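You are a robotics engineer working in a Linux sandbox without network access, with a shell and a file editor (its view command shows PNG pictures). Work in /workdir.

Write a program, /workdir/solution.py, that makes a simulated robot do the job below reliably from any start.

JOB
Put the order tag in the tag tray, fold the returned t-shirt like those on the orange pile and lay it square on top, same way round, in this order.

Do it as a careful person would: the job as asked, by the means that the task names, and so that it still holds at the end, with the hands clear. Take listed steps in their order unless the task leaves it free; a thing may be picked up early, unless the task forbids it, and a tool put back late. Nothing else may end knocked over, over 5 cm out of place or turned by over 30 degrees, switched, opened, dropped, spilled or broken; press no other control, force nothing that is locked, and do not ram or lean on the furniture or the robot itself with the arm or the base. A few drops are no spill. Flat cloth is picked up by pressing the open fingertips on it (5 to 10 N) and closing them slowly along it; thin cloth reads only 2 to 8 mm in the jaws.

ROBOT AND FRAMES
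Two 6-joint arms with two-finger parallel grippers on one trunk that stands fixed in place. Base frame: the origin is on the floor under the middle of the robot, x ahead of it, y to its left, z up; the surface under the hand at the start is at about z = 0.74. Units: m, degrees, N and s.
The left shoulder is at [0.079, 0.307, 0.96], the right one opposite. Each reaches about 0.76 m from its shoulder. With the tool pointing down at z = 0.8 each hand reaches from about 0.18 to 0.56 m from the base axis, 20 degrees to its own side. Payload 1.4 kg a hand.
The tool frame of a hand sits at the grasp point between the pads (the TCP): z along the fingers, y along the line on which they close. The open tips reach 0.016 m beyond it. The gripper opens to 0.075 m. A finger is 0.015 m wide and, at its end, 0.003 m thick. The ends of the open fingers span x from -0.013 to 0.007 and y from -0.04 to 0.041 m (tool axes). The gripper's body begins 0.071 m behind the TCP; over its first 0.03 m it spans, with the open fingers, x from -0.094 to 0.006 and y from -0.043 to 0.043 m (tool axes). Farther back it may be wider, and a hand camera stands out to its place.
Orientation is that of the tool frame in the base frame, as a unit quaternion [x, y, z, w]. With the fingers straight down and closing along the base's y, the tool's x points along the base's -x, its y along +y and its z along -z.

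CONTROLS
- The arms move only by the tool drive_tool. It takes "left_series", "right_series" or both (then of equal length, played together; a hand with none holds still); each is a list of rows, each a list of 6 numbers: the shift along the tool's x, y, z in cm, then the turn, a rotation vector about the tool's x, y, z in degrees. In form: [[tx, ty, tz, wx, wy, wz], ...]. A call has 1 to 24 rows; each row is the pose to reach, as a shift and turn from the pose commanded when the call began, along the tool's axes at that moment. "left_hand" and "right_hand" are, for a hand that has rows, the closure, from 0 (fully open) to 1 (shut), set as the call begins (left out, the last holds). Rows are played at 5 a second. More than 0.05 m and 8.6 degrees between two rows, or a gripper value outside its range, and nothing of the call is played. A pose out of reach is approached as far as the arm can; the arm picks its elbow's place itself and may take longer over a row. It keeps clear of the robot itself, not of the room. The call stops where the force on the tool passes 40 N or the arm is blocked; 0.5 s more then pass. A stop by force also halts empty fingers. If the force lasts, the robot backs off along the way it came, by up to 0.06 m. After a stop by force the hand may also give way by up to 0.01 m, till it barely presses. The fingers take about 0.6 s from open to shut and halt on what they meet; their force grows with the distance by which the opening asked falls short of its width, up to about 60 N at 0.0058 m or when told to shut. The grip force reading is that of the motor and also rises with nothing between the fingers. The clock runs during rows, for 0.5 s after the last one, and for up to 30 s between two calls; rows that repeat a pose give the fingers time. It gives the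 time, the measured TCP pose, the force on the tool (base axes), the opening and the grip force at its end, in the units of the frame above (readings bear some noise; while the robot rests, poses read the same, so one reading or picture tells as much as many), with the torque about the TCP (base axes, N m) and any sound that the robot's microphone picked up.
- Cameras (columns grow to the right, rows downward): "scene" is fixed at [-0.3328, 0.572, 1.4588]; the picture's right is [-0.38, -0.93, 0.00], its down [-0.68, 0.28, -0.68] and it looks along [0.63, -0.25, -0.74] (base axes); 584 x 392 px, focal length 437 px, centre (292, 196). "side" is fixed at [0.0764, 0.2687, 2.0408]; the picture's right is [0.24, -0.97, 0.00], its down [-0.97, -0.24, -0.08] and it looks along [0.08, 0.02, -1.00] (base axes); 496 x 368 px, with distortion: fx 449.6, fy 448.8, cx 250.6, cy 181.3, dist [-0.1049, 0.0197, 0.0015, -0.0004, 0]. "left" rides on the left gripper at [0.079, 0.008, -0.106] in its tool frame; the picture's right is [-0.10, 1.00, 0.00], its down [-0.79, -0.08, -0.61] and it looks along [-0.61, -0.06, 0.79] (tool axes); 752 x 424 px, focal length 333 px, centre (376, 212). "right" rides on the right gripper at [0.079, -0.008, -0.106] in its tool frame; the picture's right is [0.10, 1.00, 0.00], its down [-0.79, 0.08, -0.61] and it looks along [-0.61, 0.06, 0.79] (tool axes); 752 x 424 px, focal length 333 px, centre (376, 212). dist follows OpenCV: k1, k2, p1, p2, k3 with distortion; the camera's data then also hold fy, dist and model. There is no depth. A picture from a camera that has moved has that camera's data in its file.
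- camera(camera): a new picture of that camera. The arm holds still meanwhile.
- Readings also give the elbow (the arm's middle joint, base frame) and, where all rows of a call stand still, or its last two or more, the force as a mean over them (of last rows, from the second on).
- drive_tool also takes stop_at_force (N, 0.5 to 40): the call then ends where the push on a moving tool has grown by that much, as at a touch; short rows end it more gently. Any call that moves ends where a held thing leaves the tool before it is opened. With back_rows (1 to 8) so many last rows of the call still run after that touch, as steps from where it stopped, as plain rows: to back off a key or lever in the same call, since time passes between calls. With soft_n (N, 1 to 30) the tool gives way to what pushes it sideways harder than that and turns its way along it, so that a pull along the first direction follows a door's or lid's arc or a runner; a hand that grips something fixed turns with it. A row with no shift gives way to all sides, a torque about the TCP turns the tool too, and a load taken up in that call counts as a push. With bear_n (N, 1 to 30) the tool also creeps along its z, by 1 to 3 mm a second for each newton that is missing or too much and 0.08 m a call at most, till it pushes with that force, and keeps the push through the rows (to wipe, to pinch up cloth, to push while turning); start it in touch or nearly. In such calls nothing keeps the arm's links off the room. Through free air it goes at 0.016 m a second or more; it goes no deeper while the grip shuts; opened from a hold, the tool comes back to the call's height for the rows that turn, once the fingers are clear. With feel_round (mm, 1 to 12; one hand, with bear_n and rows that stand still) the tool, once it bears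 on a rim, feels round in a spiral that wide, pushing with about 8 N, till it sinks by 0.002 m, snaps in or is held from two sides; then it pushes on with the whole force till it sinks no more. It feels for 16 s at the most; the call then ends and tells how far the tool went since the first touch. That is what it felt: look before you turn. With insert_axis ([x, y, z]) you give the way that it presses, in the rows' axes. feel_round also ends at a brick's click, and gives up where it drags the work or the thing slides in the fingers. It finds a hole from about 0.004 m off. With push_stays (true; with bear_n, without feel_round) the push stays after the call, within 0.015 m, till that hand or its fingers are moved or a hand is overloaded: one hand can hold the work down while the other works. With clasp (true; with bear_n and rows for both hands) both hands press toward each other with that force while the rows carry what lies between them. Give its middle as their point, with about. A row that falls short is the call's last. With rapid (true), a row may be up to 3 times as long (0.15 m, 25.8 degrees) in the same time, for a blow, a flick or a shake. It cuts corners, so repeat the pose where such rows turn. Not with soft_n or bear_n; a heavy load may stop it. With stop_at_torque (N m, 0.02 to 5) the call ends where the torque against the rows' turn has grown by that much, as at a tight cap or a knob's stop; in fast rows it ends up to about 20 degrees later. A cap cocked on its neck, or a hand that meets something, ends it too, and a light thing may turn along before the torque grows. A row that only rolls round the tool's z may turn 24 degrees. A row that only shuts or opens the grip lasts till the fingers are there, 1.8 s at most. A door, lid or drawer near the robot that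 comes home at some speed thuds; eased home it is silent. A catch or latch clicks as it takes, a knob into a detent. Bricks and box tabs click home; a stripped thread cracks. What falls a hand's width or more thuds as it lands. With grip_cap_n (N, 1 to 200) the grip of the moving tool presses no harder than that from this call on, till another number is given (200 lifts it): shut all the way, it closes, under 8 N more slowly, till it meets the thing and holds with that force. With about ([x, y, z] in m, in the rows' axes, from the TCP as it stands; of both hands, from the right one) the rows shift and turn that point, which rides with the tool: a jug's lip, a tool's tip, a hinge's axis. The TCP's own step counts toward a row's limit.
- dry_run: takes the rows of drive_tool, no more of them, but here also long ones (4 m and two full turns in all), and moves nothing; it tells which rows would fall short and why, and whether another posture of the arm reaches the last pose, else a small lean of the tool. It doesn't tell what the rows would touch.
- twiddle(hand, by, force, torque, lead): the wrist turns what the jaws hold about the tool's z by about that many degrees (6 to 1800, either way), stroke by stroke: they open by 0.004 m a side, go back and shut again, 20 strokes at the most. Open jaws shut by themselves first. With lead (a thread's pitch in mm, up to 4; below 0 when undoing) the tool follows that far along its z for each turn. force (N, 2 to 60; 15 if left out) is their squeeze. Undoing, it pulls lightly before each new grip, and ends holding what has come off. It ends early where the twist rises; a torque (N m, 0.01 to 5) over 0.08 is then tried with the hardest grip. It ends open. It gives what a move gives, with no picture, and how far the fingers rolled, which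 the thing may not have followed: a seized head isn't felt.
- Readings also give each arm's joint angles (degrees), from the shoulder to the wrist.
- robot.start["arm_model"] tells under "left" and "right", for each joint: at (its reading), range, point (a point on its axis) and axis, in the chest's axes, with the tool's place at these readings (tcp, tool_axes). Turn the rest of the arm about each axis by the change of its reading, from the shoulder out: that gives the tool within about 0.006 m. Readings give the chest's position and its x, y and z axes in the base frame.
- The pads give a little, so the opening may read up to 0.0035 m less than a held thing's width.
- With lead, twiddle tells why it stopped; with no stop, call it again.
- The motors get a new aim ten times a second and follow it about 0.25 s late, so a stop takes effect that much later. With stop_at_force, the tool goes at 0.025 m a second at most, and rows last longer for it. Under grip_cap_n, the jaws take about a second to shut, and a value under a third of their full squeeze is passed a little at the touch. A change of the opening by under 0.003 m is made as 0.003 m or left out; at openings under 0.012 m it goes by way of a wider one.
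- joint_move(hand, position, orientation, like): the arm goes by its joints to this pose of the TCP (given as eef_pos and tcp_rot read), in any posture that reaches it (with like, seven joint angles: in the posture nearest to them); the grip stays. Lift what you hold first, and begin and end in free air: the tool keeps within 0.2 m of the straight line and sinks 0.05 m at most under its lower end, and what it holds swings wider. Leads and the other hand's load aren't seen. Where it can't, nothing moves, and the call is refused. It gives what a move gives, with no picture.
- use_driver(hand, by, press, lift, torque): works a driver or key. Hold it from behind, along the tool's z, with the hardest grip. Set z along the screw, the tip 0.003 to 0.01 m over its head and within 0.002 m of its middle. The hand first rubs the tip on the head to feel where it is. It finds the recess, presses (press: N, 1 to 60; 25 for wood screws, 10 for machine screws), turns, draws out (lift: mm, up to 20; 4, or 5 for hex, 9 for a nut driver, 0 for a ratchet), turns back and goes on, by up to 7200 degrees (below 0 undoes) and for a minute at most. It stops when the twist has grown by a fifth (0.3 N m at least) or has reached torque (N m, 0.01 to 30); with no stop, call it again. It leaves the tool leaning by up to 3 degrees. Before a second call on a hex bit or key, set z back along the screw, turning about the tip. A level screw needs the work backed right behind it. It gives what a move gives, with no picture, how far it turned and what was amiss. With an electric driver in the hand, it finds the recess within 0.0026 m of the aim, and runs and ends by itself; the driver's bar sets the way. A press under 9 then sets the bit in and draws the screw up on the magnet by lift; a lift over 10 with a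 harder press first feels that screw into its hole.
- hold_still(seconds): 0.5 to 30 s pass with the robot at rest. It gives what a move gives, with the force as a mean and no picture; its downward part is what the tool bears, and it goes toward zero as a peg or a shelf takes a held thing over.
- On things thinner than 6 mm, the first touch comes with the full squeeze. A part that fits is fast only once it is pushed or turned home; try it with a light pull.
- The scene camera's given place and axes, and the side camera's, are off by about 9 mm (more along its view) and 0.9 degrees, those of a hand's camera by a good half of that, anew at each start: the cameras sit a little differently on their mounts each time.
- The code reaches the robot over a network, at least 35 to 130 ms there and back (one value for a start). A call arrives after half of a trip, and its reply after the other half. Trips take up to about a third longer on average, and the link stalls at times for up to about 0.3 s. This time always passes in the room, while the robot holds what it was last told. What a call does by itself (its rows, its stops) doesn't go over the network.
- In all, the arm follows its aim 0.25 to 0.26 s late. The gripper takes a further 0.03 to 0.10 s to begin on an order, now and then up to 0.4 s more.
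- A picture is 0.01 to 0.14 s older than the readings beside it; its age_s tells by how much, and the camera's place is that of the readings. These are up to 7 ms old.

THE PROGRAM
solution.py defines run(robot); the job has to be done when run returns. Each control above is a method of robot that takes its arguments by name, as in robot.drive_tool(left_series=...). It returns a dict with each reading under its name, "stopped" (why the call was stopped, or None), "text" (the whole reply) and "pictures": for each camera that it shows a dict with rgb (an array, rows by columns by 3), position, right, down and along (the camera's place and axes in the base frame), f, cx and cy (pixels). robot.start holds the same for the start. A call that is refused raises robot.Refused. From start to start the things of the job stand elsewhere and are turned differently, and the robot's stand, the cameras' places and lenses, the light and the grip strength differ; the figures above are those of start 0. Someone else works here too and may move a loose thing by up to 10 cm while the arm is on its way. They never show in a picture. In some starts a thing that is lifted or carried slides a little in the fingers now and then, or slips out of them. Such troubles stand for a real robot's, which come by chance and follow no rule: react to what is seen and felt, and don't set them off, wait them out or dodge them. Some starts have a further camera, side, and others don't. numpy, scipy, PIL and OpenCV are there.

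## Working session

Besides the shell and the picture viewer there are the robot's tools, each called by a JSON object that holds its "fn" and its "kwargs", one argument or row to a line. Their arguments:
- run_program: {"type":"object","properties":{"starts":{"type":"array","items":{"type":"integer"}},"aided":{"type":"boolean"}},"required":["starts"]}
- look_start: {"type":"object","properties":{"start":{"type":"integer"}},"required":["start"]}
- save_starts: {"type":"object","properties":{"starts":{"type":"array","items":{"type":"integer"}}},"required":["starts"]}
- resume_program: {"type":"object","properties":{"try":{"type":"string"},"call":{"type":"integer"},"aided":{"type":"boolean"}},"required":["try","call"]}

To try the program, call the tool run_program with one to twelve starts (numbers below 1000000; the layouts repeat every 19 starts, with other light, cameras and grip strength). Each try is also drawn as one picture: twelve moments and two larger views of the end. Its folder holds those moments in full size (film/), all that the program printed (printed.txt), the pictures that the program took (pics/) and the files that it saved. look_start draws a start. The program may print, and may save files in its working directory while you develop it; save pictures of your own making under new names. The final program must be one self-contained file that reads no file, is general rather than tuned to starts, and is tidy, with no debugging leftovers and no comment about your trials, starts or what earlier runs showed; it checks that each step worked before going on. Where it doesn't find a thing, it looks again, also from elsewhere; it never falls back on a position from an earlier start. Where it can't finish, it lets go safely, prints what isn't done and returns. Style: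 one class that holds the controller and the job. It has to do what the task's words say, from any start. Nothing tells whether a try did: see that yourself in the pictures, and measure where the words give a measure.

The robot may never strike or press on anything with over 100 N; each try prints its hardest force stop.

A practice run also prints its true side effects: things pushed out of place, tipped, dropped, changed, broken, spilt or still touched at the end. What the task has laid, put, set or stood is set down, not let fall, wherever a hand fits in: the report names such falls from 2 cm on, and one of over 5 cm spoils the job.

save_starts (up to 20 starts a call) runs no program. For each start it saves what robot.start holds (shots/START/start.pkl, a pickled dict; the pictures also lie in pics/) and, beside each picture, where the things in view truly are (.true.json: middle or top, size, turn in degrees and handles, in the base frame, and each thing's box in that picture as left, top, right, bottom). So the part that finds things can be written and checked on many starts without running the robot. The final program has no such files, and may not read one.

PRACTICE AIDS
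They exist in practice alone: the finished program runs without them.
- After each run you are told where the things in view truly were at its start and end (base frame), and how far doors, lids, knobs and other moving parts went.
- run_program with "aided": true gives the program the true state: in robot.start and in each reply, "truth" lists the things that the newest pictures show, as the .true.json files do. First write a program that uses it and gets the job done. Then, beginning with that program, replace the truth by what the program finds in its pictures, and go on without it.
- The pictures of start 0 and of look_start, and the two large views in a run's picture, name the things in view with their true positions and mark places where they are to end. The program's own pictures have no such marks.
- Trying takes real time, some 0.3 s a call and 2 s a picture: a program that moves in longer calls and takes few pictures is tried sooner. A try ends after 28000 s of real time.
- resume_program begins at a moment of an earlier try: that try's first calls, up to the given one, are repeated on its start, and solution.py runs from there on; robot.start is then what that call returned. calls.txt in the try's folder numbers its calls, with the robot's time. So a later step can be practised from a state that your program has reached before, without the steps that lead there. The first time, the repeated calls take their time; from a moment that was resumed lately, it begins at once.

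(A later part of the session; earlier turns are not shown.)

View /workdir/tmp/m.png

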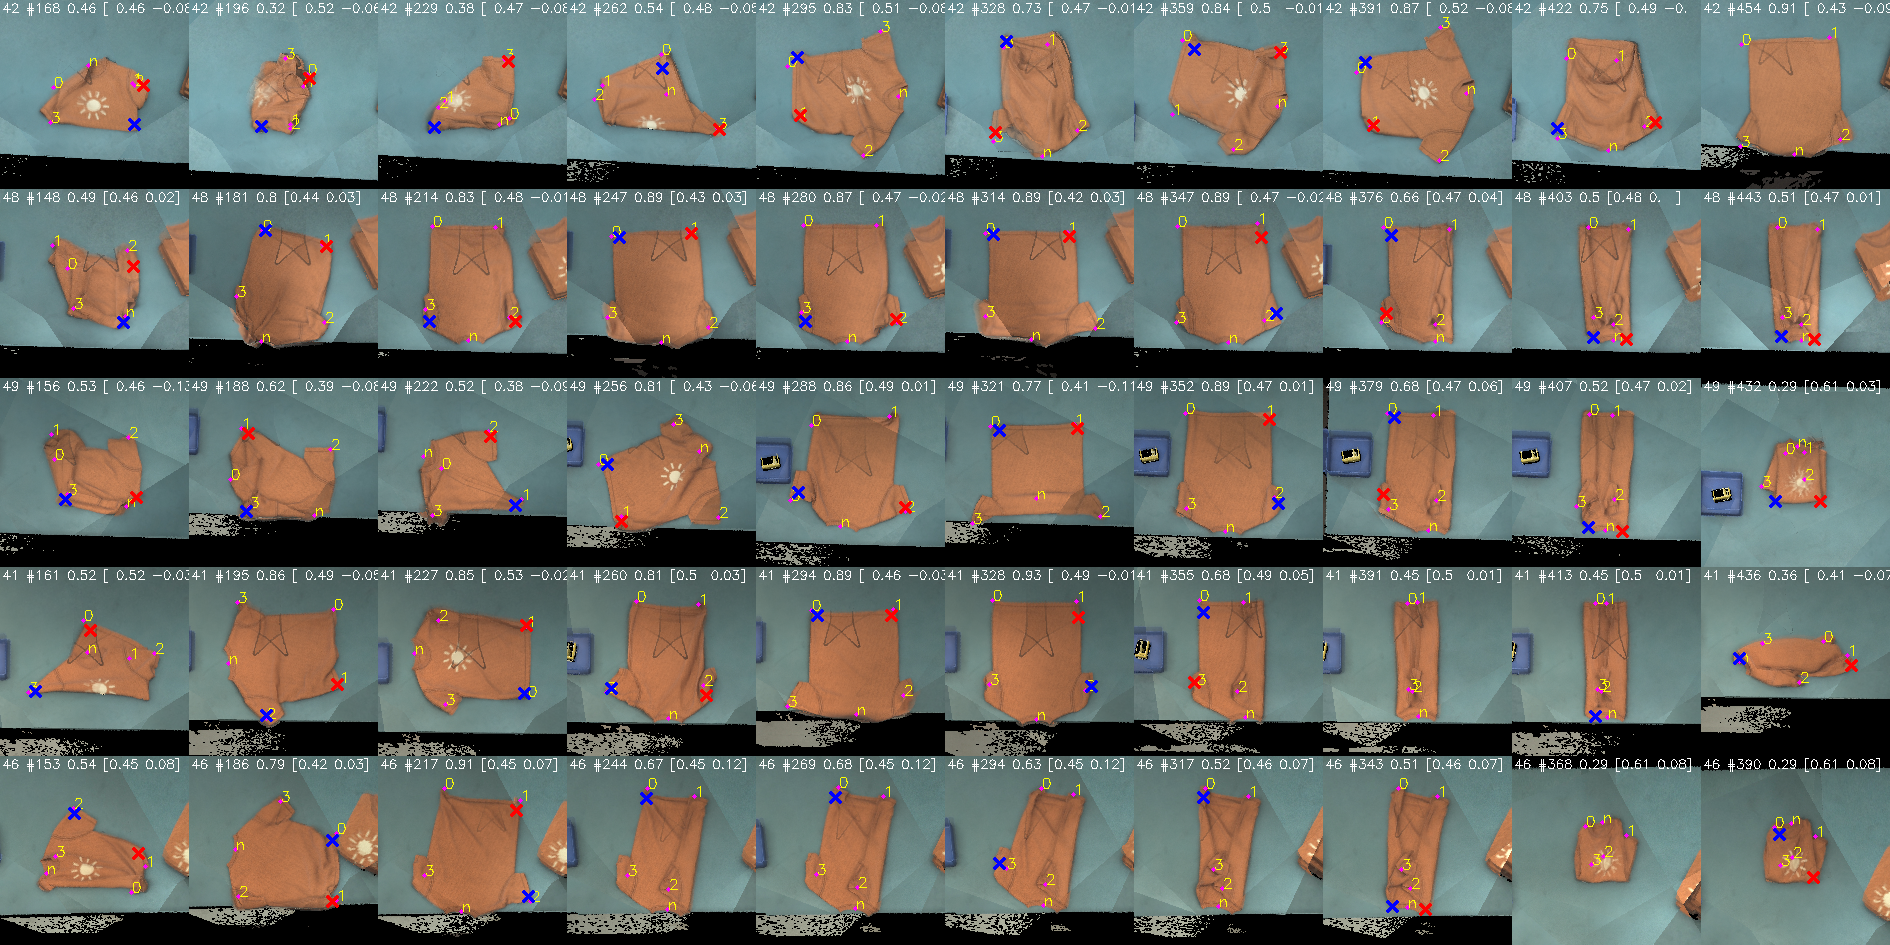

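```bash
cd /workdir && cp -r src src_v8 && wc -l src/*.py && cat src/a_motion.py
```

```text
   417 src/a_motion.py
   329 src/b_seeing.py
   116 src/c_tag.py
   534 src/d_cloth.py
   127 src/e_fold.py
   295 src/f_pile.py
   119 src/g_job.py
     4 src/i_run.py
     1 src/s14.py
     1 src/s4.py
     6 src/x1.py
    10 src/x10.py
     1 src/x11.py
     5 src/x12.py
    43 src/x13.py
    28 src/x2.py
    16 src/x3.py
    29 src/x4.py
    22 src/x5.py
    20 src/x6.py
     6 src/x7.py
    17 src/x8.py
    19 src/x9.py
   101 src/z_dev.py
  2266 total
"""Put the order tag in its tray, then spread, fold and pile the returned t-shirt."""
import functools
import itertools

import cv2
import numpy as np
from scipy.spatial.transform import Rotation

# The robot: lengths in m, angles in degrees.
HANDS = ('left', 'right')
SIDES = {'left': 1, 'right': -1}
BASE = {'left': np.array([0.06, 0.3, 0.96]), 'right': np.array([0.06, -0.3, 0.96])}
TOOL_DOWN = np.diag([-1.0, 1.0, -1.0])
UP = np.array([0.0, 0.0, 1.0])
WRIST = np.array([-0.044, 0.0, -0.1663])
JOINT_LOW = np.array([-134.0, -84.0, 38.0, -84.0, -84.0, -113.0])
JOINT_HIGH = np.array([134.0, 114.0, 170.0, 84.0, 84.0, 113.0])
FINGER_TIP = 0.015
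FULL_OPENING = 0.075
# Balls (x, y, z, radius in the tool frame) round the gripper's rail, camera and wrist.
TOOL_BALLS = np.array([[-0.044, 0.0, -0.105, 0.045], [-0.044, 0.065, -0.1, 0.032], [-0.044, -0.065, -0.1, 0.032],
                       [0.083, 0.0, -0.113, 0.03], [-0.044, 0.0, -0.166, 0.05]])
# Balls round the forearm, the wrist and the tool, each in its own frame, which the other arm has to keep out of.
ARM_BALLS = (np.array([[-0.012, 0.0, -0.012, 0.064], [0.008, 0.0, 0.047, 0.081], [0.116, 0.0, 0.06, 0.042],
                       [0.185, 0.0, 0.064, 0.043], [0.243, 0.0, 0.06, 0.052]]),
             np.array([[0.065, 0.0, -0.067, 0.04]]),
             np.array([[-0.04, 0.0, -0.15, 0.036], [-0.077, 0.053, -0.066, 0.02], [-0.077, -0.053, -0.066, 0.02],
                       [-0.04, 0.0, -0.09, 0.035], [0.084, 0.0, -0.12, 0.024], [0.0, 0.0, -0.012, 0.04]]))
# Corners of the shut fingers' end, and of the fingers where they are widest, in the tool frame.
FINGER_END = np.array([[x, y, 0.016] for x in (-0.013, 0.007) for y in (-0.003, 0.003)])
FINGER_BODY = np.array([[x, y, -0.055] for x in (-0.08, 0.007) for y in (-0.034, 0.034)])
# Boxes are (x, y, turn, length, width, bottom, top).
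MOUNTING_PLATE = (0.052, 0.0, 0.0, 0.225, 0.83, 0.8, 0.912)
MAST = (-0.05, 0.0, 0.0, 0.22, 0.14, 0.0, 2.0)
ROBOT_PARTS = [MOUNTING_PLATE, MAST, *((*base[:2], 0.0, 0.13, 0.13, 0.84, 1.02) for base in BASE.values())]

# The things of the job: length, width, height.
TABLE_Z = 0.74
SIZES = {'tray': (0.15, 0.14, 0.035), 'tag': (0.062, 0.04, 0.018), 'pile': (0.212, 0.182, 0.058)}
CORNER_RADIUS = {'tray': 0.01, 'tag': 0.002, 'pile': 0.02}
PILE_FOOT = np.array([0.229, 0.189])
PILE_GYRATION = 0.068  # how far from its middle the table's friction acts on it
PILE_SUN = (-0.052, 0.0, 0.0)  # the print on the top shirt; the collar is towards x
SUN_RAYS = 10
PILE_RIM = PILE_FOOT / 2 * np.array([(x, y) for x in (-1, -0.5, 0, 0.5, 1) for y in (-1, -0.5, 0, 0.5, 1)
                                     if 1 in (abs(x), abs(y))])

# Half the outline of the spread t-shirt: along it from the hem, and across it from its middle line.
HALF_SHIRT = np.array([[0.0, 0.157], [0.25, 0.157], [0.248, 0.2], [0.338, 0.234], [0.385, 0.125], [0.432, 0.052]])
SHIRT = np.vstack([HALF_SHIRT, [[0.423, 0.0]], HALF_SHIRT[::-1] * [1, -1]])
BODY = np.array([[0.0, 0.155], [0.36, 0.155], [0.42, 0.07], [0.42, -0.07], [0.36, -0.155], [0.0, -0.155]])
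SHIRT_SUN = np.array([0.258, 0.0])
HEAP_AREA = 0.065
# Lays that a hold is from the one for folding, by what the left and right hands have and whether the back faces the robot.
LAYS_LEFT = {('hem', 'hem', True): 0.0, ('sleeve', 'sleeve', False): 0.7,
             ('sleeve', 'sleeve', True): 3.0, ('hem', 'hem', False): 3.2}
FOLD_AT = 0.096  # from the middle line to the folded sides
COLLAR_END = np.array([[0.405, FOLD_AT], [0.432, 0.052], [0.423, 0.0], [0.432, -0.052], [0.405, -FOLD_AT]])
STRIP = np.vstack([[0.0, FOLD_AT], COLLAR_END, [0.0, -FOLD_AT]])
PACKET = (0.215, 0.186, 0.022)  # the folded t-shirt's length, width and height
HALF_FOLD_RUN = 0.4

CELL = 0.0025
PINCH_REACH = 0.63
HIGH_REACH = 0.7
HANG_HEIGHT = 0.53
ARMS_GAP = 0.02
MOST_LAYS = 16
MOST_TRIES = 5
MOST_PUSHES = 24
PUSH_FRICTION = 0.35
PUSH_COST = 0.005  # what a push has to gain to be worth it
SLIDE_PRESS = 22  # N

# What a pixel shows.
OTHER, TABLE, TRAY, CLOTH, TAG, PRINT = range(6)
COLOUR = {'tray': TRAY, 'tag': TAG, 'pile': CLOTH}


class ShirtFolder:
    """Two-armed controller and the job that it does."""

    def __init__(self, robot):
        self.robot = robot
        self.reading = robot.start
        self.command = {hand: self.read_pose(hand) for hand in HANDS}
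        self.holding = dict.fromkeys(HANDS, False)
        self.fixed_cameras = [name for name in robot.start['pictures'] if name not in HANDS]
        # Per camera: its turn and shift on the mount, then the offsets of its arm's joints.
        self.errors = {name: np.zeros(12) for name in (*HANDS, *self.fixed_cameras)}
        self.places = {}
        self.sizes = dict(SIZES)
        self.sun = np.array(PILE_SUN)  # the place of the topmost print, in the pile's frame
        self.homes = {}  # where the things stood that have been moved aside
        self.push_slack = {}  # per side of the pile, how much of a push's stroke is lost
        self.table = None
        self.fixtures = ROBOT_PARTS
        self.chance = np.random.default_rng(0)

    # ------------------------------------------------------------------ geometry

    @staticmethod
    def turn(axis, angle):
        """Rotation matrix about the x, y or z axis (0, 1 or 2)."""
        cos, sin = np.cos(np.radians(angle)), np.sin(np.radians(angle))
        i, j = (axis + 1) % 3, (axis + 2) % 3
        matrix = np.eye(3)
        matrix[i, i], matrix[i, j], matrix[j, i], matrix[j, j] = cos, -sin, sin, cos
        return matrix

    @staticmethod
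    def direction(angle):
        return np.array([np.cos(np.radians(angle)), np.sin(np.radians(angle))])

    @staticmethod
    def bearing(vector):
        return np.degrees(np.arctan2(vector[1], vector[0]))

    @staticmethod
    def wrap(angle, period=360):
        return (angle + period / 2) % period - period / 2

    @staticmethod
    def point(xy, height):
        """The point at a height above the table."""
        return np.array([xy[0], xy[1], TABLE_Z + height])

    @staticmethod
    def between(first, second, share):
        """The pose a share of the way from one pose to another."""
        turn = Rotation.from_matrix(first[1].T @ second[1]).as_rotvec()
        return first[0] + share * (second[0] - first[0]), first[1] @ Rotation.from_rotvec(share * turn).as_matrix()

    @staticmethod
    def angle_between(first, second):
        return np.degrees(np.arccos(np.clip((np.trace(first.T @ second) - 1) / 2, -1, 1)))

    def to_base(self, place, local):
        """Points of the frame at place (x, y, turn), in the base frame."""
        return np.asarray(local) @ self.turn(2, place[2])[:2, :2].T + np.asarray(place[:2])

    def to_local(self, place, points):
        return (np.asarray(points)[..., :2] - np.asarray(place[:2])) @ self.turn(2, place[2])[:2, :2]

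    def place_in(self, place, local):
        """A place given in the frame at another place, in the base frame."""
        return np.r_[self.to_base(place, local[:2]), place[2] + local[2]]

    def outside(self, box, points):
        """How far points lie outside a box's footprint; negative within it."""
        excess = np.abs(self.to_local(box, points)) - np.array(box[3:5]) / 2
        return np.linalg.norm(np.maximum(excess, 0), axis=-1) + np.minimum(excess.max(axis=-1), 0)

    def box_of(self, thing):
        length, width, height = self.sizes[thing]
        return (*self.places[thing], length, width, TABLE_Z, TABLE_Z + height)

    def obstacles(self, things=('tray', 'pile')):
        return [self.box_of(thing) for thing in things if thing in self.places]

    # ---------------------------------------------------------------- kinematics

    def attitude(self, heading, tilt=0.0):
        """Fingers down, tilted towards a heading and closing level, across it."""
        return self.turn(2, heading) @ self.turn(1, -tilt) @ TOOL_DOWN

    def azimuth(self, hand, position):
        return self.bearing(np.asarray(position[:2]) - BASE[hand][:2])

    @staticmethod
    def radius(hand, positions):
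        return np.linalg.norm(np.asarray(positions)[..., :2] - BASE[hand][:2], axis=-1)

    def joints_for(self, hand, position, axes):
        """The six joint angles of a pose; beyond the arm's length, those of the stretched arm."""
        wrist = position + axes @ WRIST - BASE[hand]
        swing = self.bearing(wrist)
        local = self.turn(2, -swing) @ axes @ TOOL_DOWN
        pitch = np.arctan2(local[0, 2], local[2, 2])
        out = np.hypot(wrist[0], wrist[1]) - 0.02 + 0.074 * np.sin(pitch)
        up = wrist[2] + 0.074 * np.cos(pitch)
        upper, fore = 0.264, np.hypot(0.245, 0.06)
        cosine = min(1.0, max(-1.0, (out ** 2 + up ** 2 - upper ** 2 - fore ** 2) / (2 * upper * fore)))
        bend = np.arccos(cosine)
        shoulder = np.arctan2(out, up) - np.arctan2(fore * np.sin(bend), upper + fore * cosine)
        elbow = bend + np.arctan2(0.06, 0.245)
        return np.array([swing, *np.degrees([shoulder, elbow, pitch + np.pi - shoulder - elbow,
                                             -np.arcsin(np.clip(local[1, 2], -1, 1)),
                                             np.arctan2(local[1, 0], local[1, 1])])])

    def chain(self, hand, joints):
        """The poses of the forearm, the wrist and the tool at these joint angles."""
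        axes = self.turn(2, joints[0])
        shoulder = BASE[hand] + 0.02 * axes[:, 0]
        axes = axes @ self.turn(1, joints[1])
        forearm = shoulder + 0.264 * axes[:, 2], axes @ self.turn(1, joints[2] - 90)
        wrist = forearm[0] + forearm[1] @ [0.245, 0.0, 0.06], forearm[1] @ self.turn(1, joints[3] - 90)
        axes = wrist[1] @ self.turn(0, joints[4]) @ self.turn(2, joints[5]) @ TOOL_DOWN
        return forearm, wrist, (wrist[0] - 0.074 * wrist[1][:, 2] - axes @ WRIST, axes)

    def offset(self, hand, pose, sign):
        """A pose as read turned into the true one (sign 1), or back (sign -1)."""
        return self.chain(hand, self.joints_for(hand, *pose) + sign * self.errors[hand][6:])[2]

    def read_pose(self, hand):
        return (np.array(self.reading[hand + '_eef_pos'], float),
                Rotation.from_quat(self.reading[hand + '_tcp_rot']).as_matrix())

    def actual(self, hand):
        return self.offset(hand, self.read_pose(hand), 1)

    def aimed(self, hand):
        return self.offset(hand, self.command[hand], 1)

    def within_joints(self, hand, position, axes):
        joints = self.joints_for(hand, position, axes) - self.errors[hand][6:]
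        return (joints > JOINT_LOW).all() and (joints < JOINT_HIGH).all()

    def reaches(self, hand, position, axes, things=('tray', 'pile')):
        """Whether the arm can take a pose with its gripper's body clear of the room."""
        if not self.within_joints(hand, position, axes):
            return False
        centres, radii = position + TOOL_BALLS[:, :3] @ axes.T, TOOL_BALLS[:, 3]
        if (centres[:, 2] - radii).min() < TABLE_Z + 0.008:
            return False
        for box in self.fixtures + self.obstacles(things):
            rise = np.maximum(0, np.maximum(centres[:, 2] - box[6], box[5] - centres[:, 2]))
            if (rise < radii + 0.005).any() and (
                    np.hypot(np.maximum(self.outside(box, centres), 0), rise) < radii + 0.005).any():
                return False
        return True

    def lean(self, hand, position, axes):
        """The pose with these axes leaned in the arm's plane as little as it needs, or None."""
        position = np.asarray(position, float)
        plane = self.turn(2, self.azimuth(hand, position))
        for angle in itertools.chain([0], *((step, -step) for step in range(2, 42, 2)), range(42, 126, 2)):
            leaned = plane @ self.turn(1, -angle) @ plane.T @ axes
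            if self.reaches(hand, position, leaned):
                return position, leaned
        return None

    def stance(self, hand, position, roll=0.0, tilt=0.0):
        """The most upright pose at a position, rolled away from the arm's plane, or None."""
        axes = self.attitude(self.azimuth(hand, position), tilt) @ self.turn(2, -roll)
        return next(filter(None, (self.lean(hand, position, self.turn(1, back) @ axes) for back in (0, 12, 24, 36))), None)

    def level_stance(self, hand, position, headings, most_tilt=38):
        """The first pose with level fingertips, at one of the headings, that also has room above."""
        for heading in headings:
            for tilt in sorted(range(-38, most_tilt + 1, 2), key=abs):
                axes = self.attitude(heading, tilt)
                if all(self.reaches(hand, position + rise * UP, axes) for rise in (-0.004, 0.04)):
                    return position, axes
        return None

    def balls(self, hand, pose):
        links = self.chain(hand, self.joints_for(hand, *pose))
        return np.vstack([np.c_[position + balls[:, :3] @ axes.T, balls[:, 3]]
                          for (position, axes), balls in zip(links, ARM_BALLS)])

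    def arms_gap(self, poses):
        """The room between the two arms at these poses."""
        left, right = (self.balls(hand, poses[hand]) for hand in HANDS)
        return (np.linalg.norm(left[:, None, :3] - right[:, :3], axis=2) - left[:, None, 3] - right[:, 3]).min()

    def least_gap(self, ways):
        """The least room between the arms while they follow their waypoints; one with a single one stays there."""
        count = max(map(len, ways.values()))
        ways = {hand: way + way[-1:] * (count - len(way)) for hand, way in ways.items()}
        return min(self.arms_gap({hand: self.between(way[leg], way[leg + 1], share) for hand, way in ways.items()})
                   for leg in range(count - 1) for share in (0.25, 0.5, 0.75, 1.0))

    # -------------------------------------------------------------------- motion

    def call(self, control, **arguments):
        reply = getattr(self.robot, control)(**arguments)
        if 'left_eef_pos' in reply:
            self.reading = reply
        return reply

    def rows_through(self, ways, speed):
        """Poses, a fifth of a second apart, that lead the hands through their waypoints together."""
        now = {hand: self.aimed(hand) for hand in ways}
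        rows = {hand: [now[hand]] for hand in ways}
        stride, swing = speed / 5, 8.2 * max(1.0, speed / 0.24)

        def steps(first, second, slack):
            return int(np.ceil(max(1e-6, *(max(np.linalg.norm(second[hand][0] - first[hand][0]) / (slack * stride),
                                               self.angle_between(first[hand][1], second[hand][1]) / swing)
                                           for hand in ways))))

        for waypoints in zip(*ways.values()):
            if any(pose is None for pose in waypoints):
                raise RuntimeError('a place is out of reach')
            goal = dict(zip(ways, waypoints))
            count = steps(now, goal, 1.0)
            for step in range(1, count + 1):
                last = {hand: rows[hand][-1] for hand in ways}
                poses = {hand: self.between(now[hand], goal[hand], step / count) for hand in ways}
                if step < count:
                    poses = {hand: self.lean(hand, *pose) or pose for hand, pose in poses.items()}
                parts = steps(last, poses, 1.001)
                for hand in ways:
                    rows[hand] += [self.between(last[hand], poses[hand], (part + 1) / parts) for part in range(parts)]
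            now = goal
        return {hand: poses[1:] for hand, poses in rows.items()}

    def move(self, ways, speed=0.235, opening=None, lag=0.035, **options):
        """Lead hands through waypoints; whether they got to the end."""
        rows = self.rows_through(ways, speed)
        if speed > 0.24:
            options['rapid'] = True
        for start in range(0, len(next(iter(rows.values()))), 24):
            arguments = dict(options)
            for hand, poses in rows.items():
                position, axes = self.command[hand]
                poses = [self.offset(hand, pose, -1) for pose in poses[start:start + 24]]
                arguments[hand + '_series'] = [
                    [*(100 * axes.T @ (spot - position)).tolist(),
                     *Rotation.from_matrix(axes.T @ turned).as_rotvec(degrees=True).tolist()] for spot, turned in poses]
                if opening is not None:
                    arguments[hand + '_hand'] = 1 - opening / FULL_OPENING
                self.command[hand] = poses[-1]
            stopped = self.call('drive_tool', **arguments)['stopped']
            if not all([self.keep_track(hand, stopped, 'bear_n' in options, lag) for hand in rows]):
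                return False
        return True

    def keep_track(self, hand, stopped, bearing, lag):
        """Square the remembered command with the readings; False if the call fell short."""
        command, read = self.command[hand], self.read_pose(hand)
        if bearing and not stopped:
            way = command[1][:, 2]
            self.command[hand] = command[0] + way * (way @ (read[0] - command[0]) + 0.005), command[1]
        elif stopped or np.linalg.norm(command[0] - read[0]) > lag or self.angle_between(command[1], read[1]) > 290 * lag:
            self.command[hand] = read
            return False
        elif not self.holding[hand] and read[0][2] > TABLE_Z + 0.05:
            self.command[hand] = self.between(command, read, 0.2)
        return True

    def set_jaws(self, hands, opening, **options):
        return self.move({hand: [self.aimed(hand)] for hand in hands}, opening=opening, **options)

    def way_over(self, hand, goal, height):
        """Waypoints to a pose: up to a height, round the shoulder and down."""
        start = self.aimed(hand)
        ends = [self.lean(hand, np.array([*pose[0][:2], max(pose[0][2], TABLE_Z + height)]), pose[1]) or pose
                for pose in (start, goal)]
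        first, last = (self.joints_for(hand, *pose) for pose in ends)
        way = [ends[0]]
        for share in (0.25, 0.5, 0.75):
            position, axes = self.chain(hand, first + share * (last - first))[2]
            position[2] = max(position[2], TABLE_Z + height)
            way.append(self.lean(hand, position, axes) or (position, axes))
        return [pose for pose, before in zip(way + [ends[1], goal], [start] + way + [ends[1]])
                if pose is goal or np.linalg.norm(pose[0] - before[0]) > 0.002
                or self.angle_between(pose[1], before[1]) > 1]

    def gap_on_way(self, hand, way, still):
        """The least room that a hand's way leaves to the other arm, which stays at a pose."""
        return self.least_gap({hand: [self.aimed(hand), *way], self.other(hand): [still]})

    def is_clear(self, hand, way):
        """Whether a hand's way leaves the other arm enough room, or no less than it has."""
        now = {hand: self.aimed(hand) for hand in HANDS}
        return self.gap_on_way(hand, way, now[self.other(hand)]) > min(0.04, max(self.arms_gap(now) - 0.003, 0.012))

    def step_apart(self):
        """Move both hands a little, never downward, so that the arms get more room."""
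        now, options = {hand: self.aimed(hand) for hand in HANDS}, []
        for _ in range(60):
            ways = {hand: [pose, self.lean(hand, pose[0] + self.chance.uniform((-0.06, -0.06, 0.01), 0.06), pose[1])]
                    for hand, pose in now.items()}
            if all(way[1] and self.angle_between(way[0][1], way[1][1]) < 25 for way in ways.values()):
                goal = {hand: way[1] for hand, way in ways.items()}
                options.append((min(self.least_gap(ways), 0.05) + 0.5 * min(self.arms_gap(goal), 0.08), goal))
        if options:
            self.move({hand: [pose] for hand, pose in max(options, key=lambda option: option[0])[1].items()}, 0.15)

    def travel(self, hand, goal, height=0.13, opening=None, speed=0.4):
        """Take an empty hand to a pose, moving the other one aside if it is in the way."""
        if goal is None:
            raise RuntimeError('a place is out of reach')
        other = self.other(hand)
        for _ in range(6):
            way = self.way_over(hand, goal, height)
            clear = self.is_clear(hand, way)
            if not clear and not self.holding[other]:
                aside = self.way_over(other, self.rest_pose(other), 0.2)
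                clear = self.is_clear(other, aside) and self.move({other: aside}, speed)
            if clear and self.move({hand: way}, speed, opening):
                return
            self.step_apart()
        raise RuntimeError('an arm is held up on its way')

    def raise_hands(self, hands, rise):
        poses = {hand: self.aimed(hand) for hand in hands}
        return self.move({hand: [self.lean(hand, position + rise * UP, axes) or (position + rise * UP, axes)]
                          for hand, (position, axes) in poses.items()})

    @staticmethod
    def other(hand):
        return HANDS[hand == 'left']

    def raised(self, hand, azimuth, radius, height, roll=0.0, tilt=0.0):
        """A pose in the air, given round the shoulder."""
        return self.stance(hand, self.point(BASE[hand][:2] + radius * self.direction(azimuth), height), roll, tilt)

    def rest_pose(self, hand):
        return self.raised(hand, 45 if hand == 'left' else -45, 0.24, 0.3)

    def rest(self, hands=HANDS):
        for hand in sorted(hands, key=lambda hand: -self.gap_on_way(
                hand, self.way_over(hand, self.rest_pose(hand), 0.2), self.aimed(self.other(hand)))):
            self.travel(hand, self.rest_pose(hand), 0.2)
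```

```bash
cd /workdir && cat src/b_seeing.py
```

```text
    # -------------------------------------------------------------------- seeing

    @staticmethod
    def classify(rgb):
        """What each pixel shows, going by its hue against the table's, and its redness."""
        image = cv2.GaussianBlur(rgb.astype(np.float32), (0, 0), 1.0) + 4
        red, blue = np.log(image[..., 0] / image[..., 1]), np.log(image[..., 2] / image[..., 1])
        teal = (red < -0.14) & (np.abs(blue) < 0.15) & (image[..., 1] > 50)
        table_red, table_blue, table_green = (
            [np.median(channel[teal]) for channel in (red, blue, image[..., 1])] if teal.sum() > 500
            else (-0.23, -0.02, 110))
        red, blue = red - table_red - 0.23, blue - table_blue - 0.02
        labels = np.full(red.shape, OTHER, np.uint8)
        labels[(red < -0.125) & (np.abs(blue) < 0.2) & (image[..., 1] > 30)] = TABLE
        labels[(blue > 0.15) & (red < 0)] = TRAY
        labels[(red > 0.09) & (blue < -0.1)] = CLOTH
        bright = image[..., 1] > 1.08 * table_green
        labels[(red > 0) & (red < 0.24) & (blue < -0.1) & bright] = PRINT
        labels[(blue < -0.33) & (red > -0.15) & (red < 0.16) & (image[..., 1] > 0.85 * table_green)] = TAG
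        return labels, red

    def shoot(self, camera):
        """A new picture with what is needed to place its camera."""
        picture = self.call('camera', camera=camera)['pictures'][camera]
        labels, red = self.classify(picture['rgb'])
        return {'camera': camera, 'labels': labels, 'red': red, 'rgb': picture['rgb'],
                'focal': np.array([picture['f'], picture.get('fy') or picture['f']]),
                'centre': np.array([picture['cx'], picture['cy']]), 'dist': picture.get('dist'),
                'position': np.array(picture['position']),
                'axes': np.array([picture['right'], picture['down'], picture['along']]),
                'tool': self.read_pose(camera) if camera in HANDS else None}

    def eye(self, view, errors=None):
        """The true position and axes of a picture's camera."""
        errors = self.errors[view['camera']] if errors is None else errors
        turn = Rotation.from_rotvec(errors[:3], degrees=True).as_matrix()
        if view['tool'] is None:
            return view['position'] + errors[3:6], view['axes'] @ turn.T
        read, read_axes = view['tool']
        position, axes = self.chain(view['camera'], self.joints_for(view['camera'], read, read_axes) + errors[6:])[2]
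        return (position + axes @ (read_axes.T @ (view['position'] - read) + errors[3:6]),
                view['axes'] @ (axes @ turn @ read_axes.T).T)

    def pixels_of(self, view, points):
        """Where points appear in a picture; far outside it if they lie behind the camera."""
        position, axes = self.eye(view)
        local = (np.asarray(points) - position) @ axes.T
        flat = local[..., :2] / np.maximum(local[..., 2:], 1e-3)
        if view['dist'] is not None:
            k1, k2, p1, p2, k3 = view['dist']
            x, y = flat[..., 0], flat[..., 1]
            square = np.minimum(x * x + y * y, 1.5)
            gain = 1 + square * (k1 + square * (k2 + square * k3))
            flat = np.stack([x * gain + 2 * p1 * x * y + p2 * (square + 2 * x * x),
                             y * gain + p1 * (square + 2 * y * y) + 2 * p2 * x * y], -1)
        return np.clip(flat * view['focal'] + view['centre'], -5000, 5000)

    @staticmethod
    def rays_of(view, pixels):
        """Pixels as undistorted rays in the camera's axes."""
        flat = (np.asarray(pixels, float).reshape(-1, 2) - view['centre']) / view['focal']
        if view['dist'] is not None and len(flat):
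            flat = cv2.undistortPoints(flat[:, None], np.eye(3), np.array(view['dist'], float))[:, 0]
        return np.c_[flat, np.ones(len(flat))]

    def on_plane(self, view, rays, height):
        """Where rays meet the level plane at a height above the table."""
        position, axes = self.eye(view)
        rays = rays @ axes
        return position[:2] + rays[:, :2] * (TABLE_Z + height - position[2]) / np.minimum(rays[:, 2:], -0.02)

    def sample(self, view, image, grid, height, border=0):
        """An image of a view, read at a grid of places in a level plane."""
        pixels = self.pixels_of(view, np.dstack([grid, np.full(grid.shape[:2], TABLE_Z + height)])).astype(np.float32)
        mode = cv2.INTER_NEAREST if image.dtype == np.uint8 else cv2.INTER_LINEAR
        return cv2.remap(image, pixels, None, mode, borderValue=border)

    @staticmethod
    def grid(low, high, step):
        return np.dstack(np.meshgrid(np.arange(low[0], high[0], step), np.arange(low[1], high[1], step), indexing='ij'))

    @staticmethod
    def morph(mask, operation, size):
        kernel = cv2.getStructuringElement(cv2.MORPH_ELLIPSE, (size, size))
        return cv2.morphologyEx(mask.astype(np.uint8), operation, kernel) > 0

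    @staticmethod
    def outlines(mask):
        contours = cv2.findContours(mask.astype(np.uint8), cv2.RETR_EXTERNAL, cv2.CHAIN_APPROX_NONE)[0]
        return [contour[:, 0] for contour in contours]

    @staticmethod
    def thinned(points, count):
        return points[::max(1, int(np.ceil(len(points) / count)))]

    def solid(self, thing, place):
        """Points round the foot and the top of a thing that stands at a place."""
        (length, width, height), radius = self.sizes[thing], CORNER_RADIUS[thing]
        rim = self.direction(np.arange(15, 360, 30)).T
        rim = self.to_base(place, np.sign(rim) * (np.array([length, width]) / 2 - radius) + 1.035 * radius * rim)
        return np.vstack([np.c_[rim, np.full(len(rim), TABLE_Z + rise)] for rise in (0, height)])

    def blobs(self, view, thing):
        """Patches of a thing's colour on the table: their middles, areas and edges against the table."""
        labels = view['labels']
        mask = labels == COLOUR[thing]
        if thing == 'pile':
            mask |= (labels == PRINT) & self.morph(mask, cv2.MORPH_DILATE, 7)
        backdrop = (labels == TABLE) | ((labels == TRAY) & (thing == 'tag'))
        backdrop = self.morph(self.morph(backdrop, cv2.MORPH_OPEN, 3), cv2.MORPH_DILATE, 9)
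        backdrop[:3], backdrop[-3:], backdrop[:, :3], backdrop[:, -3:] = False, False, False, False
        found = []
        for outline in self.outlines(self.morph(mask, cv2.MORPH_CLOSE, 5)):
            edge = outline[backdrop[outline[:, 1], outline[:, 0]]]
            if len(edge) < max(15, 0.25 * len(outline)):
                continue
            plan = self.on_plane(view, self.rays_of(view, outline), self.sizes[thing][2] / 2)
            middle = (plan.min(axis=0) + plan.max(axis=0)) / 2
            area = cv2.contourArea(cv2.convexHull(plan.astype(np.float32))) / np.prod(self.sizes[thing][:2])
            if self.outside(self.table, middle) < 0.02 and 0.25 < area < 4:
                found.append({'middle': middle, 'whole': len(edge) / len(outline), 'plan': plan,
                              'rays': self.rays_of(view, self.thinned(edge, 50)),
                              'sun': self.sun_in(view, outline, self.sizes[thing][2]) if thing == 'pile' else None})
        return found

    def sun_in(self, view, outline, height):
        """The ray to the print's disc, if it shows whole within an outline."""
        for patch in self.outlines(self.morph(view['labels'] == PRINT, cv2.MORPH_OPEN, 3)):
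            if len(patch) < 12 or cv2.pointPolygonTest(outline, patch.mean(axis=0), False) < 0:
                continue
            rays = self.rays_of(view, patch)
            plan = self.on_plane(view, rays, height).astype(np.float32)
            area, radius = cv2.contourArea(plan), cv2.minEnclosingCircle(plan * 1000)[1] / 1000
            if 0.02 < radius < 0.034 and area > 0.66 * np.pi * radius ** 2:
                return rays.mean(axis=0)
        return None

    def read_print(self, views, guess, height):
        """The place and turn of the print on a folded shirt, both being roughly known; or None."""
        disc, found = self.grid((-0.07, -0.07), (0.07, 0.07), 0.0015), []
        ring = np.abs(np.linalg.norm(disc, axis=-1) - 0.051) < 0.019
        for view in views:
            rim = guess[:2] + 0.06 * self.direction(np.arange(0, 360, 30)).T
            outline = self.pixels_of(view, [self.point(spot, height) for spot in rim]).astype(np.float32)
            ray = self.sun_in(view, outline, height) if view['tool'] else None
            if ray is not None:
                sun = (*self.on_plane(view, ray[None], height)[0], guess[2])
                rays = disc[ring & (self.sample(view, view['labels'], self.to_base(sun, disc), height) == PRINT)]
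                phase = np.exp(1j * SUN_RAYS * np.arctan2(rays[:, 1], rays[:, 0])).sum() / max(len(rays), 400)
                if abs(phase) > 0.4:
                    found.append([*sun[:2], guess[2] + np.degrees(np.angle(-phase)) / SUN_RAYS])
        return np.median(found, axis=0) if found else None

    def shape_misfit(self, view, eye, thing, place, blob):
        """How many pixels a patch's edge, and the print in it, lie from where a thing at a place has them."""
        local = (self.solid(thing, place) - eye[0]) @ eye[1].T
        flat = local[:, :2] / np.maximum(local[:, 2:], 0.02)
        hull = flat[cv2.convexHull(flat.astype(np.float32), returnPoints=False)[:, 0]]
        normals = (np.roll(hull, -1, axis=0) - hull) @ [[0, -1], [1, 0]]
        normals /= np.linalg.norm(normals, axis=1, keepdims=True) + 1e-12
        misses = (blob['rays'][:, :2] @ normals.T - (hull * normals).sum(axis=1)).max(axis=1) * view['focal'][0] + 0.5
        if blob['sun'] is None:
            return misses
        sun = eye[1] @ (self.point(self.to_base(place, self.sun[:2]), self.sizes[thing][2]) - eye[0])
        return np.r_[misses, np.tile((blob['sun'][:2] - sun[:2] / max(sun[2], 0.02)) * view['focal'], 20)]

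    def table_rim(self, view):
        """Rays along the borders of the table's colour that no thing of the job makes."""
        labels = view['labels']
        keep = ~self.morph(self.morph((labels == TRAY) | (labels == TAG) | (view['red'] > 0.3), cv2.MORPH_OPEN, 3),
                           cv2.MORPH_DILATE, 15)
        keep[:4], keep[-4:], keep[:, :4], keep[:, -4:] = False, False, False, False
        rim = [outline for outline in self.outlines(self.morph(labels == TABLE, cv2.MORPH_OPEN, 5)) if len(outline) > 150]
        rim = np.vstack(rim + [np.zeros((0, 2), int)])
        rays = self.rays_of(view, rim[keep[rim[:, 1], rim[:, 0]]])
        return self.thinned(rays[np.abs(self.rim_misfit(view, self.eye(view), self.table, rays)) < 30], 150)

    def rim_misfit(self, view, eye, table, rays):
        """How many pixels the rays pass from the nearest edge of the table."""
        corners = self.to_base(table, np.array([[1, 1], [1, -1], [-1, -1], [-1, 1]]) * np.array(table[3:5]) / 2)
        corners = (np.c_[corners, np.full(4, TABLE_Z)] - eye[0]) @ eye[1].T
        lines = np.cross(corners, np.roll(corners, -1, axis=0))
        misses = rays @ (lines / np.linalg.norm(lines[:, :2], axis=1, keepdims=True)).T * view['focal'][0] + 0.5
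        return misses[np.arange(len(rays)), np.abs(misses).argmin(axis=1)]

    @staticmethod
    def adjust(start, spread, terms, scales):
        """Robust least squares. Terms are (indices, function of those values, weight); spread is the prior's."""
        values = np.array(start, float)
        for scale in scales:
            normal, slope = np.diag(spread ** -2.0), (values - start) / spread ** 2
            for indices, misfit, weight in terms:
                residual = misfit(values[indices])
                nudges = np.diag(1e-3 * spread[indices])
                jacobian = np.stack([(misfit(values[indices] + nudge) - residual) / nudge.sum() for nudge in nudges], 1)
                jacobian[np.abs(jacobian * spread[indices]).max(axis=1) > 1000] = 0
                weights = weight / (1 + (residual / scale) ** 2) ** 2
                normal[np.ix_(indices, indices)] += jacobian.T @ (weights[:, None] * jacobian)
                slope[indices] += jacobian.T @ (weights * residual)
            values -= np.linalg.solve(normal, slope)
        return values

    def find_table(self, views):
        """The rectangle that holds the most of the table's colour and the least else."""
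        grid = self.grid((-0.6, -1.3), (1.4, 1.3), 0.01)
        seen = np.array([self.sample(view, view['labels'], grid, 0, 255) for view in views])
        score = np.clip((seen == TABLE).sum(axis=0) - 0.6 * (seen == OTHER).sum(axis=0), -1, 1)
        points, score = grid[score != 0], score[score != 0]
        best = (0, None)
        for turn in np.arange(-45.0, 45.0):
            cells = np.round(self.to_local((0, 0, turn), points) * 100).astype(int) + 200
            limits = np.array([[0, 400], [0, 400]])
            for axis in (0, 1, 0, 1):
                within = (cells[:, 1 - axis] >= limits[1 - axis, 0]) & (cells[:, 1 - axis] <= limits[1 - axis, 1])
                gains = score[within] if limits.max() < 400 else np.maximum(score[within], 0) - 0.1
                total = np.cumsum(np.bincount(cells[within, axis], gains, 400))
                end = (total - np.minimum.accumulate(total)).argmax()
                limits[axis] = end - total[end::-1].argmin() + 1, end
            gain = total[end] - total[:end + 1].min()
            if gain > best[0]:
                best = gain, (*self.to_base((0, 0, turn), limits.mean(axis=1) / 100 - 2), turn,
                              *(np.diff(limits)[:, 0] + 1) / 100)
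        if best[0] < 1000:
            raise RuntimeError('the table is not to be seen')
        self.table = np.array(best[1])

    def wall(self):
        """A box for the wall at the table's right end, with a margin for the forearm."""
        turn = self.table[2] + 90 * (self.table[4] > self.table[3])
        left = self.direction(turn) * np.sign(self.direction(turn)[1])
        return (*(self.table[:2] - (max(self.table[3:]) / 2 + 0.47) * left), turn, 1.0, 4.0, 0.0, 3.0)

    def sightings(self, views, thing, near, within=0.09):
        """For each view that shows it, the patch of a thing that is near a place."""
        found = []
        for view in views:
            blobs = [blob for blob in self.blobs(view, thing) if np.linalg.norm(blob['middle'] - near[:2]) < within]
            if blobs:
                found.append((view, max(blobs, key=lambda blob: len(blob['plan']))))
        return found

    def locate(self, views, thing, tolerance=1.5):
        """Find a thing where its shape best explains the pictures; whether it was found."""
        middles = []
        for blob in sorted((blob for view in views for blob in self.blobs(view, thing)), key=lambda blob: -blob['whole']):
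            if all(np.linalg.norm(blob['middle'] - middle) > 0.07 for middle in middles):
                middles.append(blob['middle'])
        best = (0, None)
        for middle in middles[:4]:
            terms = [(np.arange(3), lambda place, view=view, eye=self.eye(view), blob=blob:
                      self.shape_misfit(view, eye, thing, place, blob), 1.0)
                     for view, blob in self.sightings(views, thing, middle)]
            for turn in range(0, 360 if thing == 'pile' else 180, 45):
                place = self.adjust([*middle, turn], np.array([0.05, 0.05, 60]), terms,
                                    np.geomspace(40, 2 * tolerance, 9))
                support = np.concatenate([1 / (1 + (misfit(place) / tolerance) ** 2) for _, misfit, _ in terms])
                if support.sum() > 15 and support.sum() * support.mean() > best[0]:
                    best = support.sum() * support.mean(), place
        if best[1] is not None:
            self.places[thing] = best[1]
        return best[1] is not None

    def calibrate(self, views):
        """Fit the joints' offsets, the cameras' mounts, the table and the things to all pictures at once."""
        names = [*self.errors, *self.places, 'table']
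        blocks = [*(np.zeros(12) for _ in self.errors), *self.places.values(), self.table]
        spreads = ([[0.5] * 3 + [0.005] * 3 + [2.0] * 6 if name in HANDS else [0.9] * 3 + [0.01] * 3 + [1.0] * 6
                    for name in self.errors] + [[0.04, 0.04, 20]] * len(self.places) + [[0.04, 0.04, 4, 0.06, 0.06]])
        index = dict(zip(names, np.split(np.arange(sum(map(len, blocks))), np.cumsum([len(b) for b in blocks]))))
        terms = []
        for view in views:
            rays = self.table_rim(view)
            if len(rays):
                terms.append((np.r_[index[view['camera']], index['table']], lambda values, view=view, rays=rays:
                              self.rim_misfit(view, self.eye(view, values[:12]), values[12:], rays), 0.03))
        for thing, place in self.places.items():
            for view, blob in self.sightings(views, thing, place):
                terms.append((np.r_[index[view['camera']], index[thing]],
                              lambda values, view=view, thing=thing, blob=blob: self.shape_misfit(
                                  view, self.eye(view, values[:12]), thing, values[12:], blob),
                              0.03 if thing == 'pile' else 0.08))
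        values = self.adjust(np.concatenate(blocks), np.concatenate(spreads), terms, np.geomspace(40, 2.5, 14))
        self.errors = {name: values[index[name]] for name in self.errors}
        self.places = {thing: values[index[thing]] for thing in self.places}
        self.table = values[index['table']]

    def lookout(self, hand, target, swing=0.0, distance=0.3, height=0.3, roll=0.0):
        """A pose from which a hand's camera sees a place on the table past the fingers."""
        limits = (-62, 115) if hand == 'left' else (-115, 62)
        azimuth, far = np.clip(self.azimuth(hand, target) + swing, *limits), self.radius(hand, target)
        for radius in np.arange(np.clip(far - distance, np.clip(far - 0.12, 0.17, 0.23), 0.4), 0.16, -0.03):
            tilt = self.bearing((height, far - radius)) - self.bearing((height, distance))
            pose = self.raised(hand, azimuth, radius, height, roll, max(tilt, 0))
            if pose:
                return pose
        return self.rest_pose(hand)

    def peek(self, hand, pose):
        self.travel(hand, pose, 0.18, opening=0.0)
        return self.shoot(hand)

    def survey(self):
        """Look all round, find the table, the tray, the tag and the pile, and calibrate on them."""
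        self.move({hand: [self.rest_pose(hand)] for hand in HANDS}, opening=0.0)
        views = [self.shoot(camera) for camera in (*self.fixed_cameras, *HANDS)]
        for hand, side in zip(HANDS, (1, -1)):
            views += [self.peek(hand, self.raised(hand, side * azimuth, 0.2, 0.3)) for azimuth in (70, 5, -45)]
            self.rest([hand])
        self.find_table(views)
        self.fixtures = [*ROBOT_PARTS, self.wall()]
        for thing in ('tray', 'tag'):
            self.locate(views, thing, 8)
        self.calibrate(views)
        self.locate(views, 'pile', 4)
        for hand in HANDS:
            targets = sorted([place[:2] for place in self.places.values()] + [np.array(self.table[:2])],
                             key=lambda target: self.azimuth(hand, target))
            for target, roll in zip(targets, itertools.cycle((35, -35))):
                if self.radius(hand, target) < 0.85:
                    views.append(self.peek(hand, self.lookout(hand, target, -roll / 2, 0.08, 0.19, roll)))
                    views.append(self.peek(hand, self.lookout(hand, target, roll / 4, 0.25, 0.36, -roll / 2)))
            self.rest([hand])
        for tolerance in (5, 2):
            for thing in SIZES:
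                self.locate(views, thing, tolerance)
            self.calibrate(views)
        self.fixtures = [*ROBOT_PARTS, self.wall()]
        return views
```

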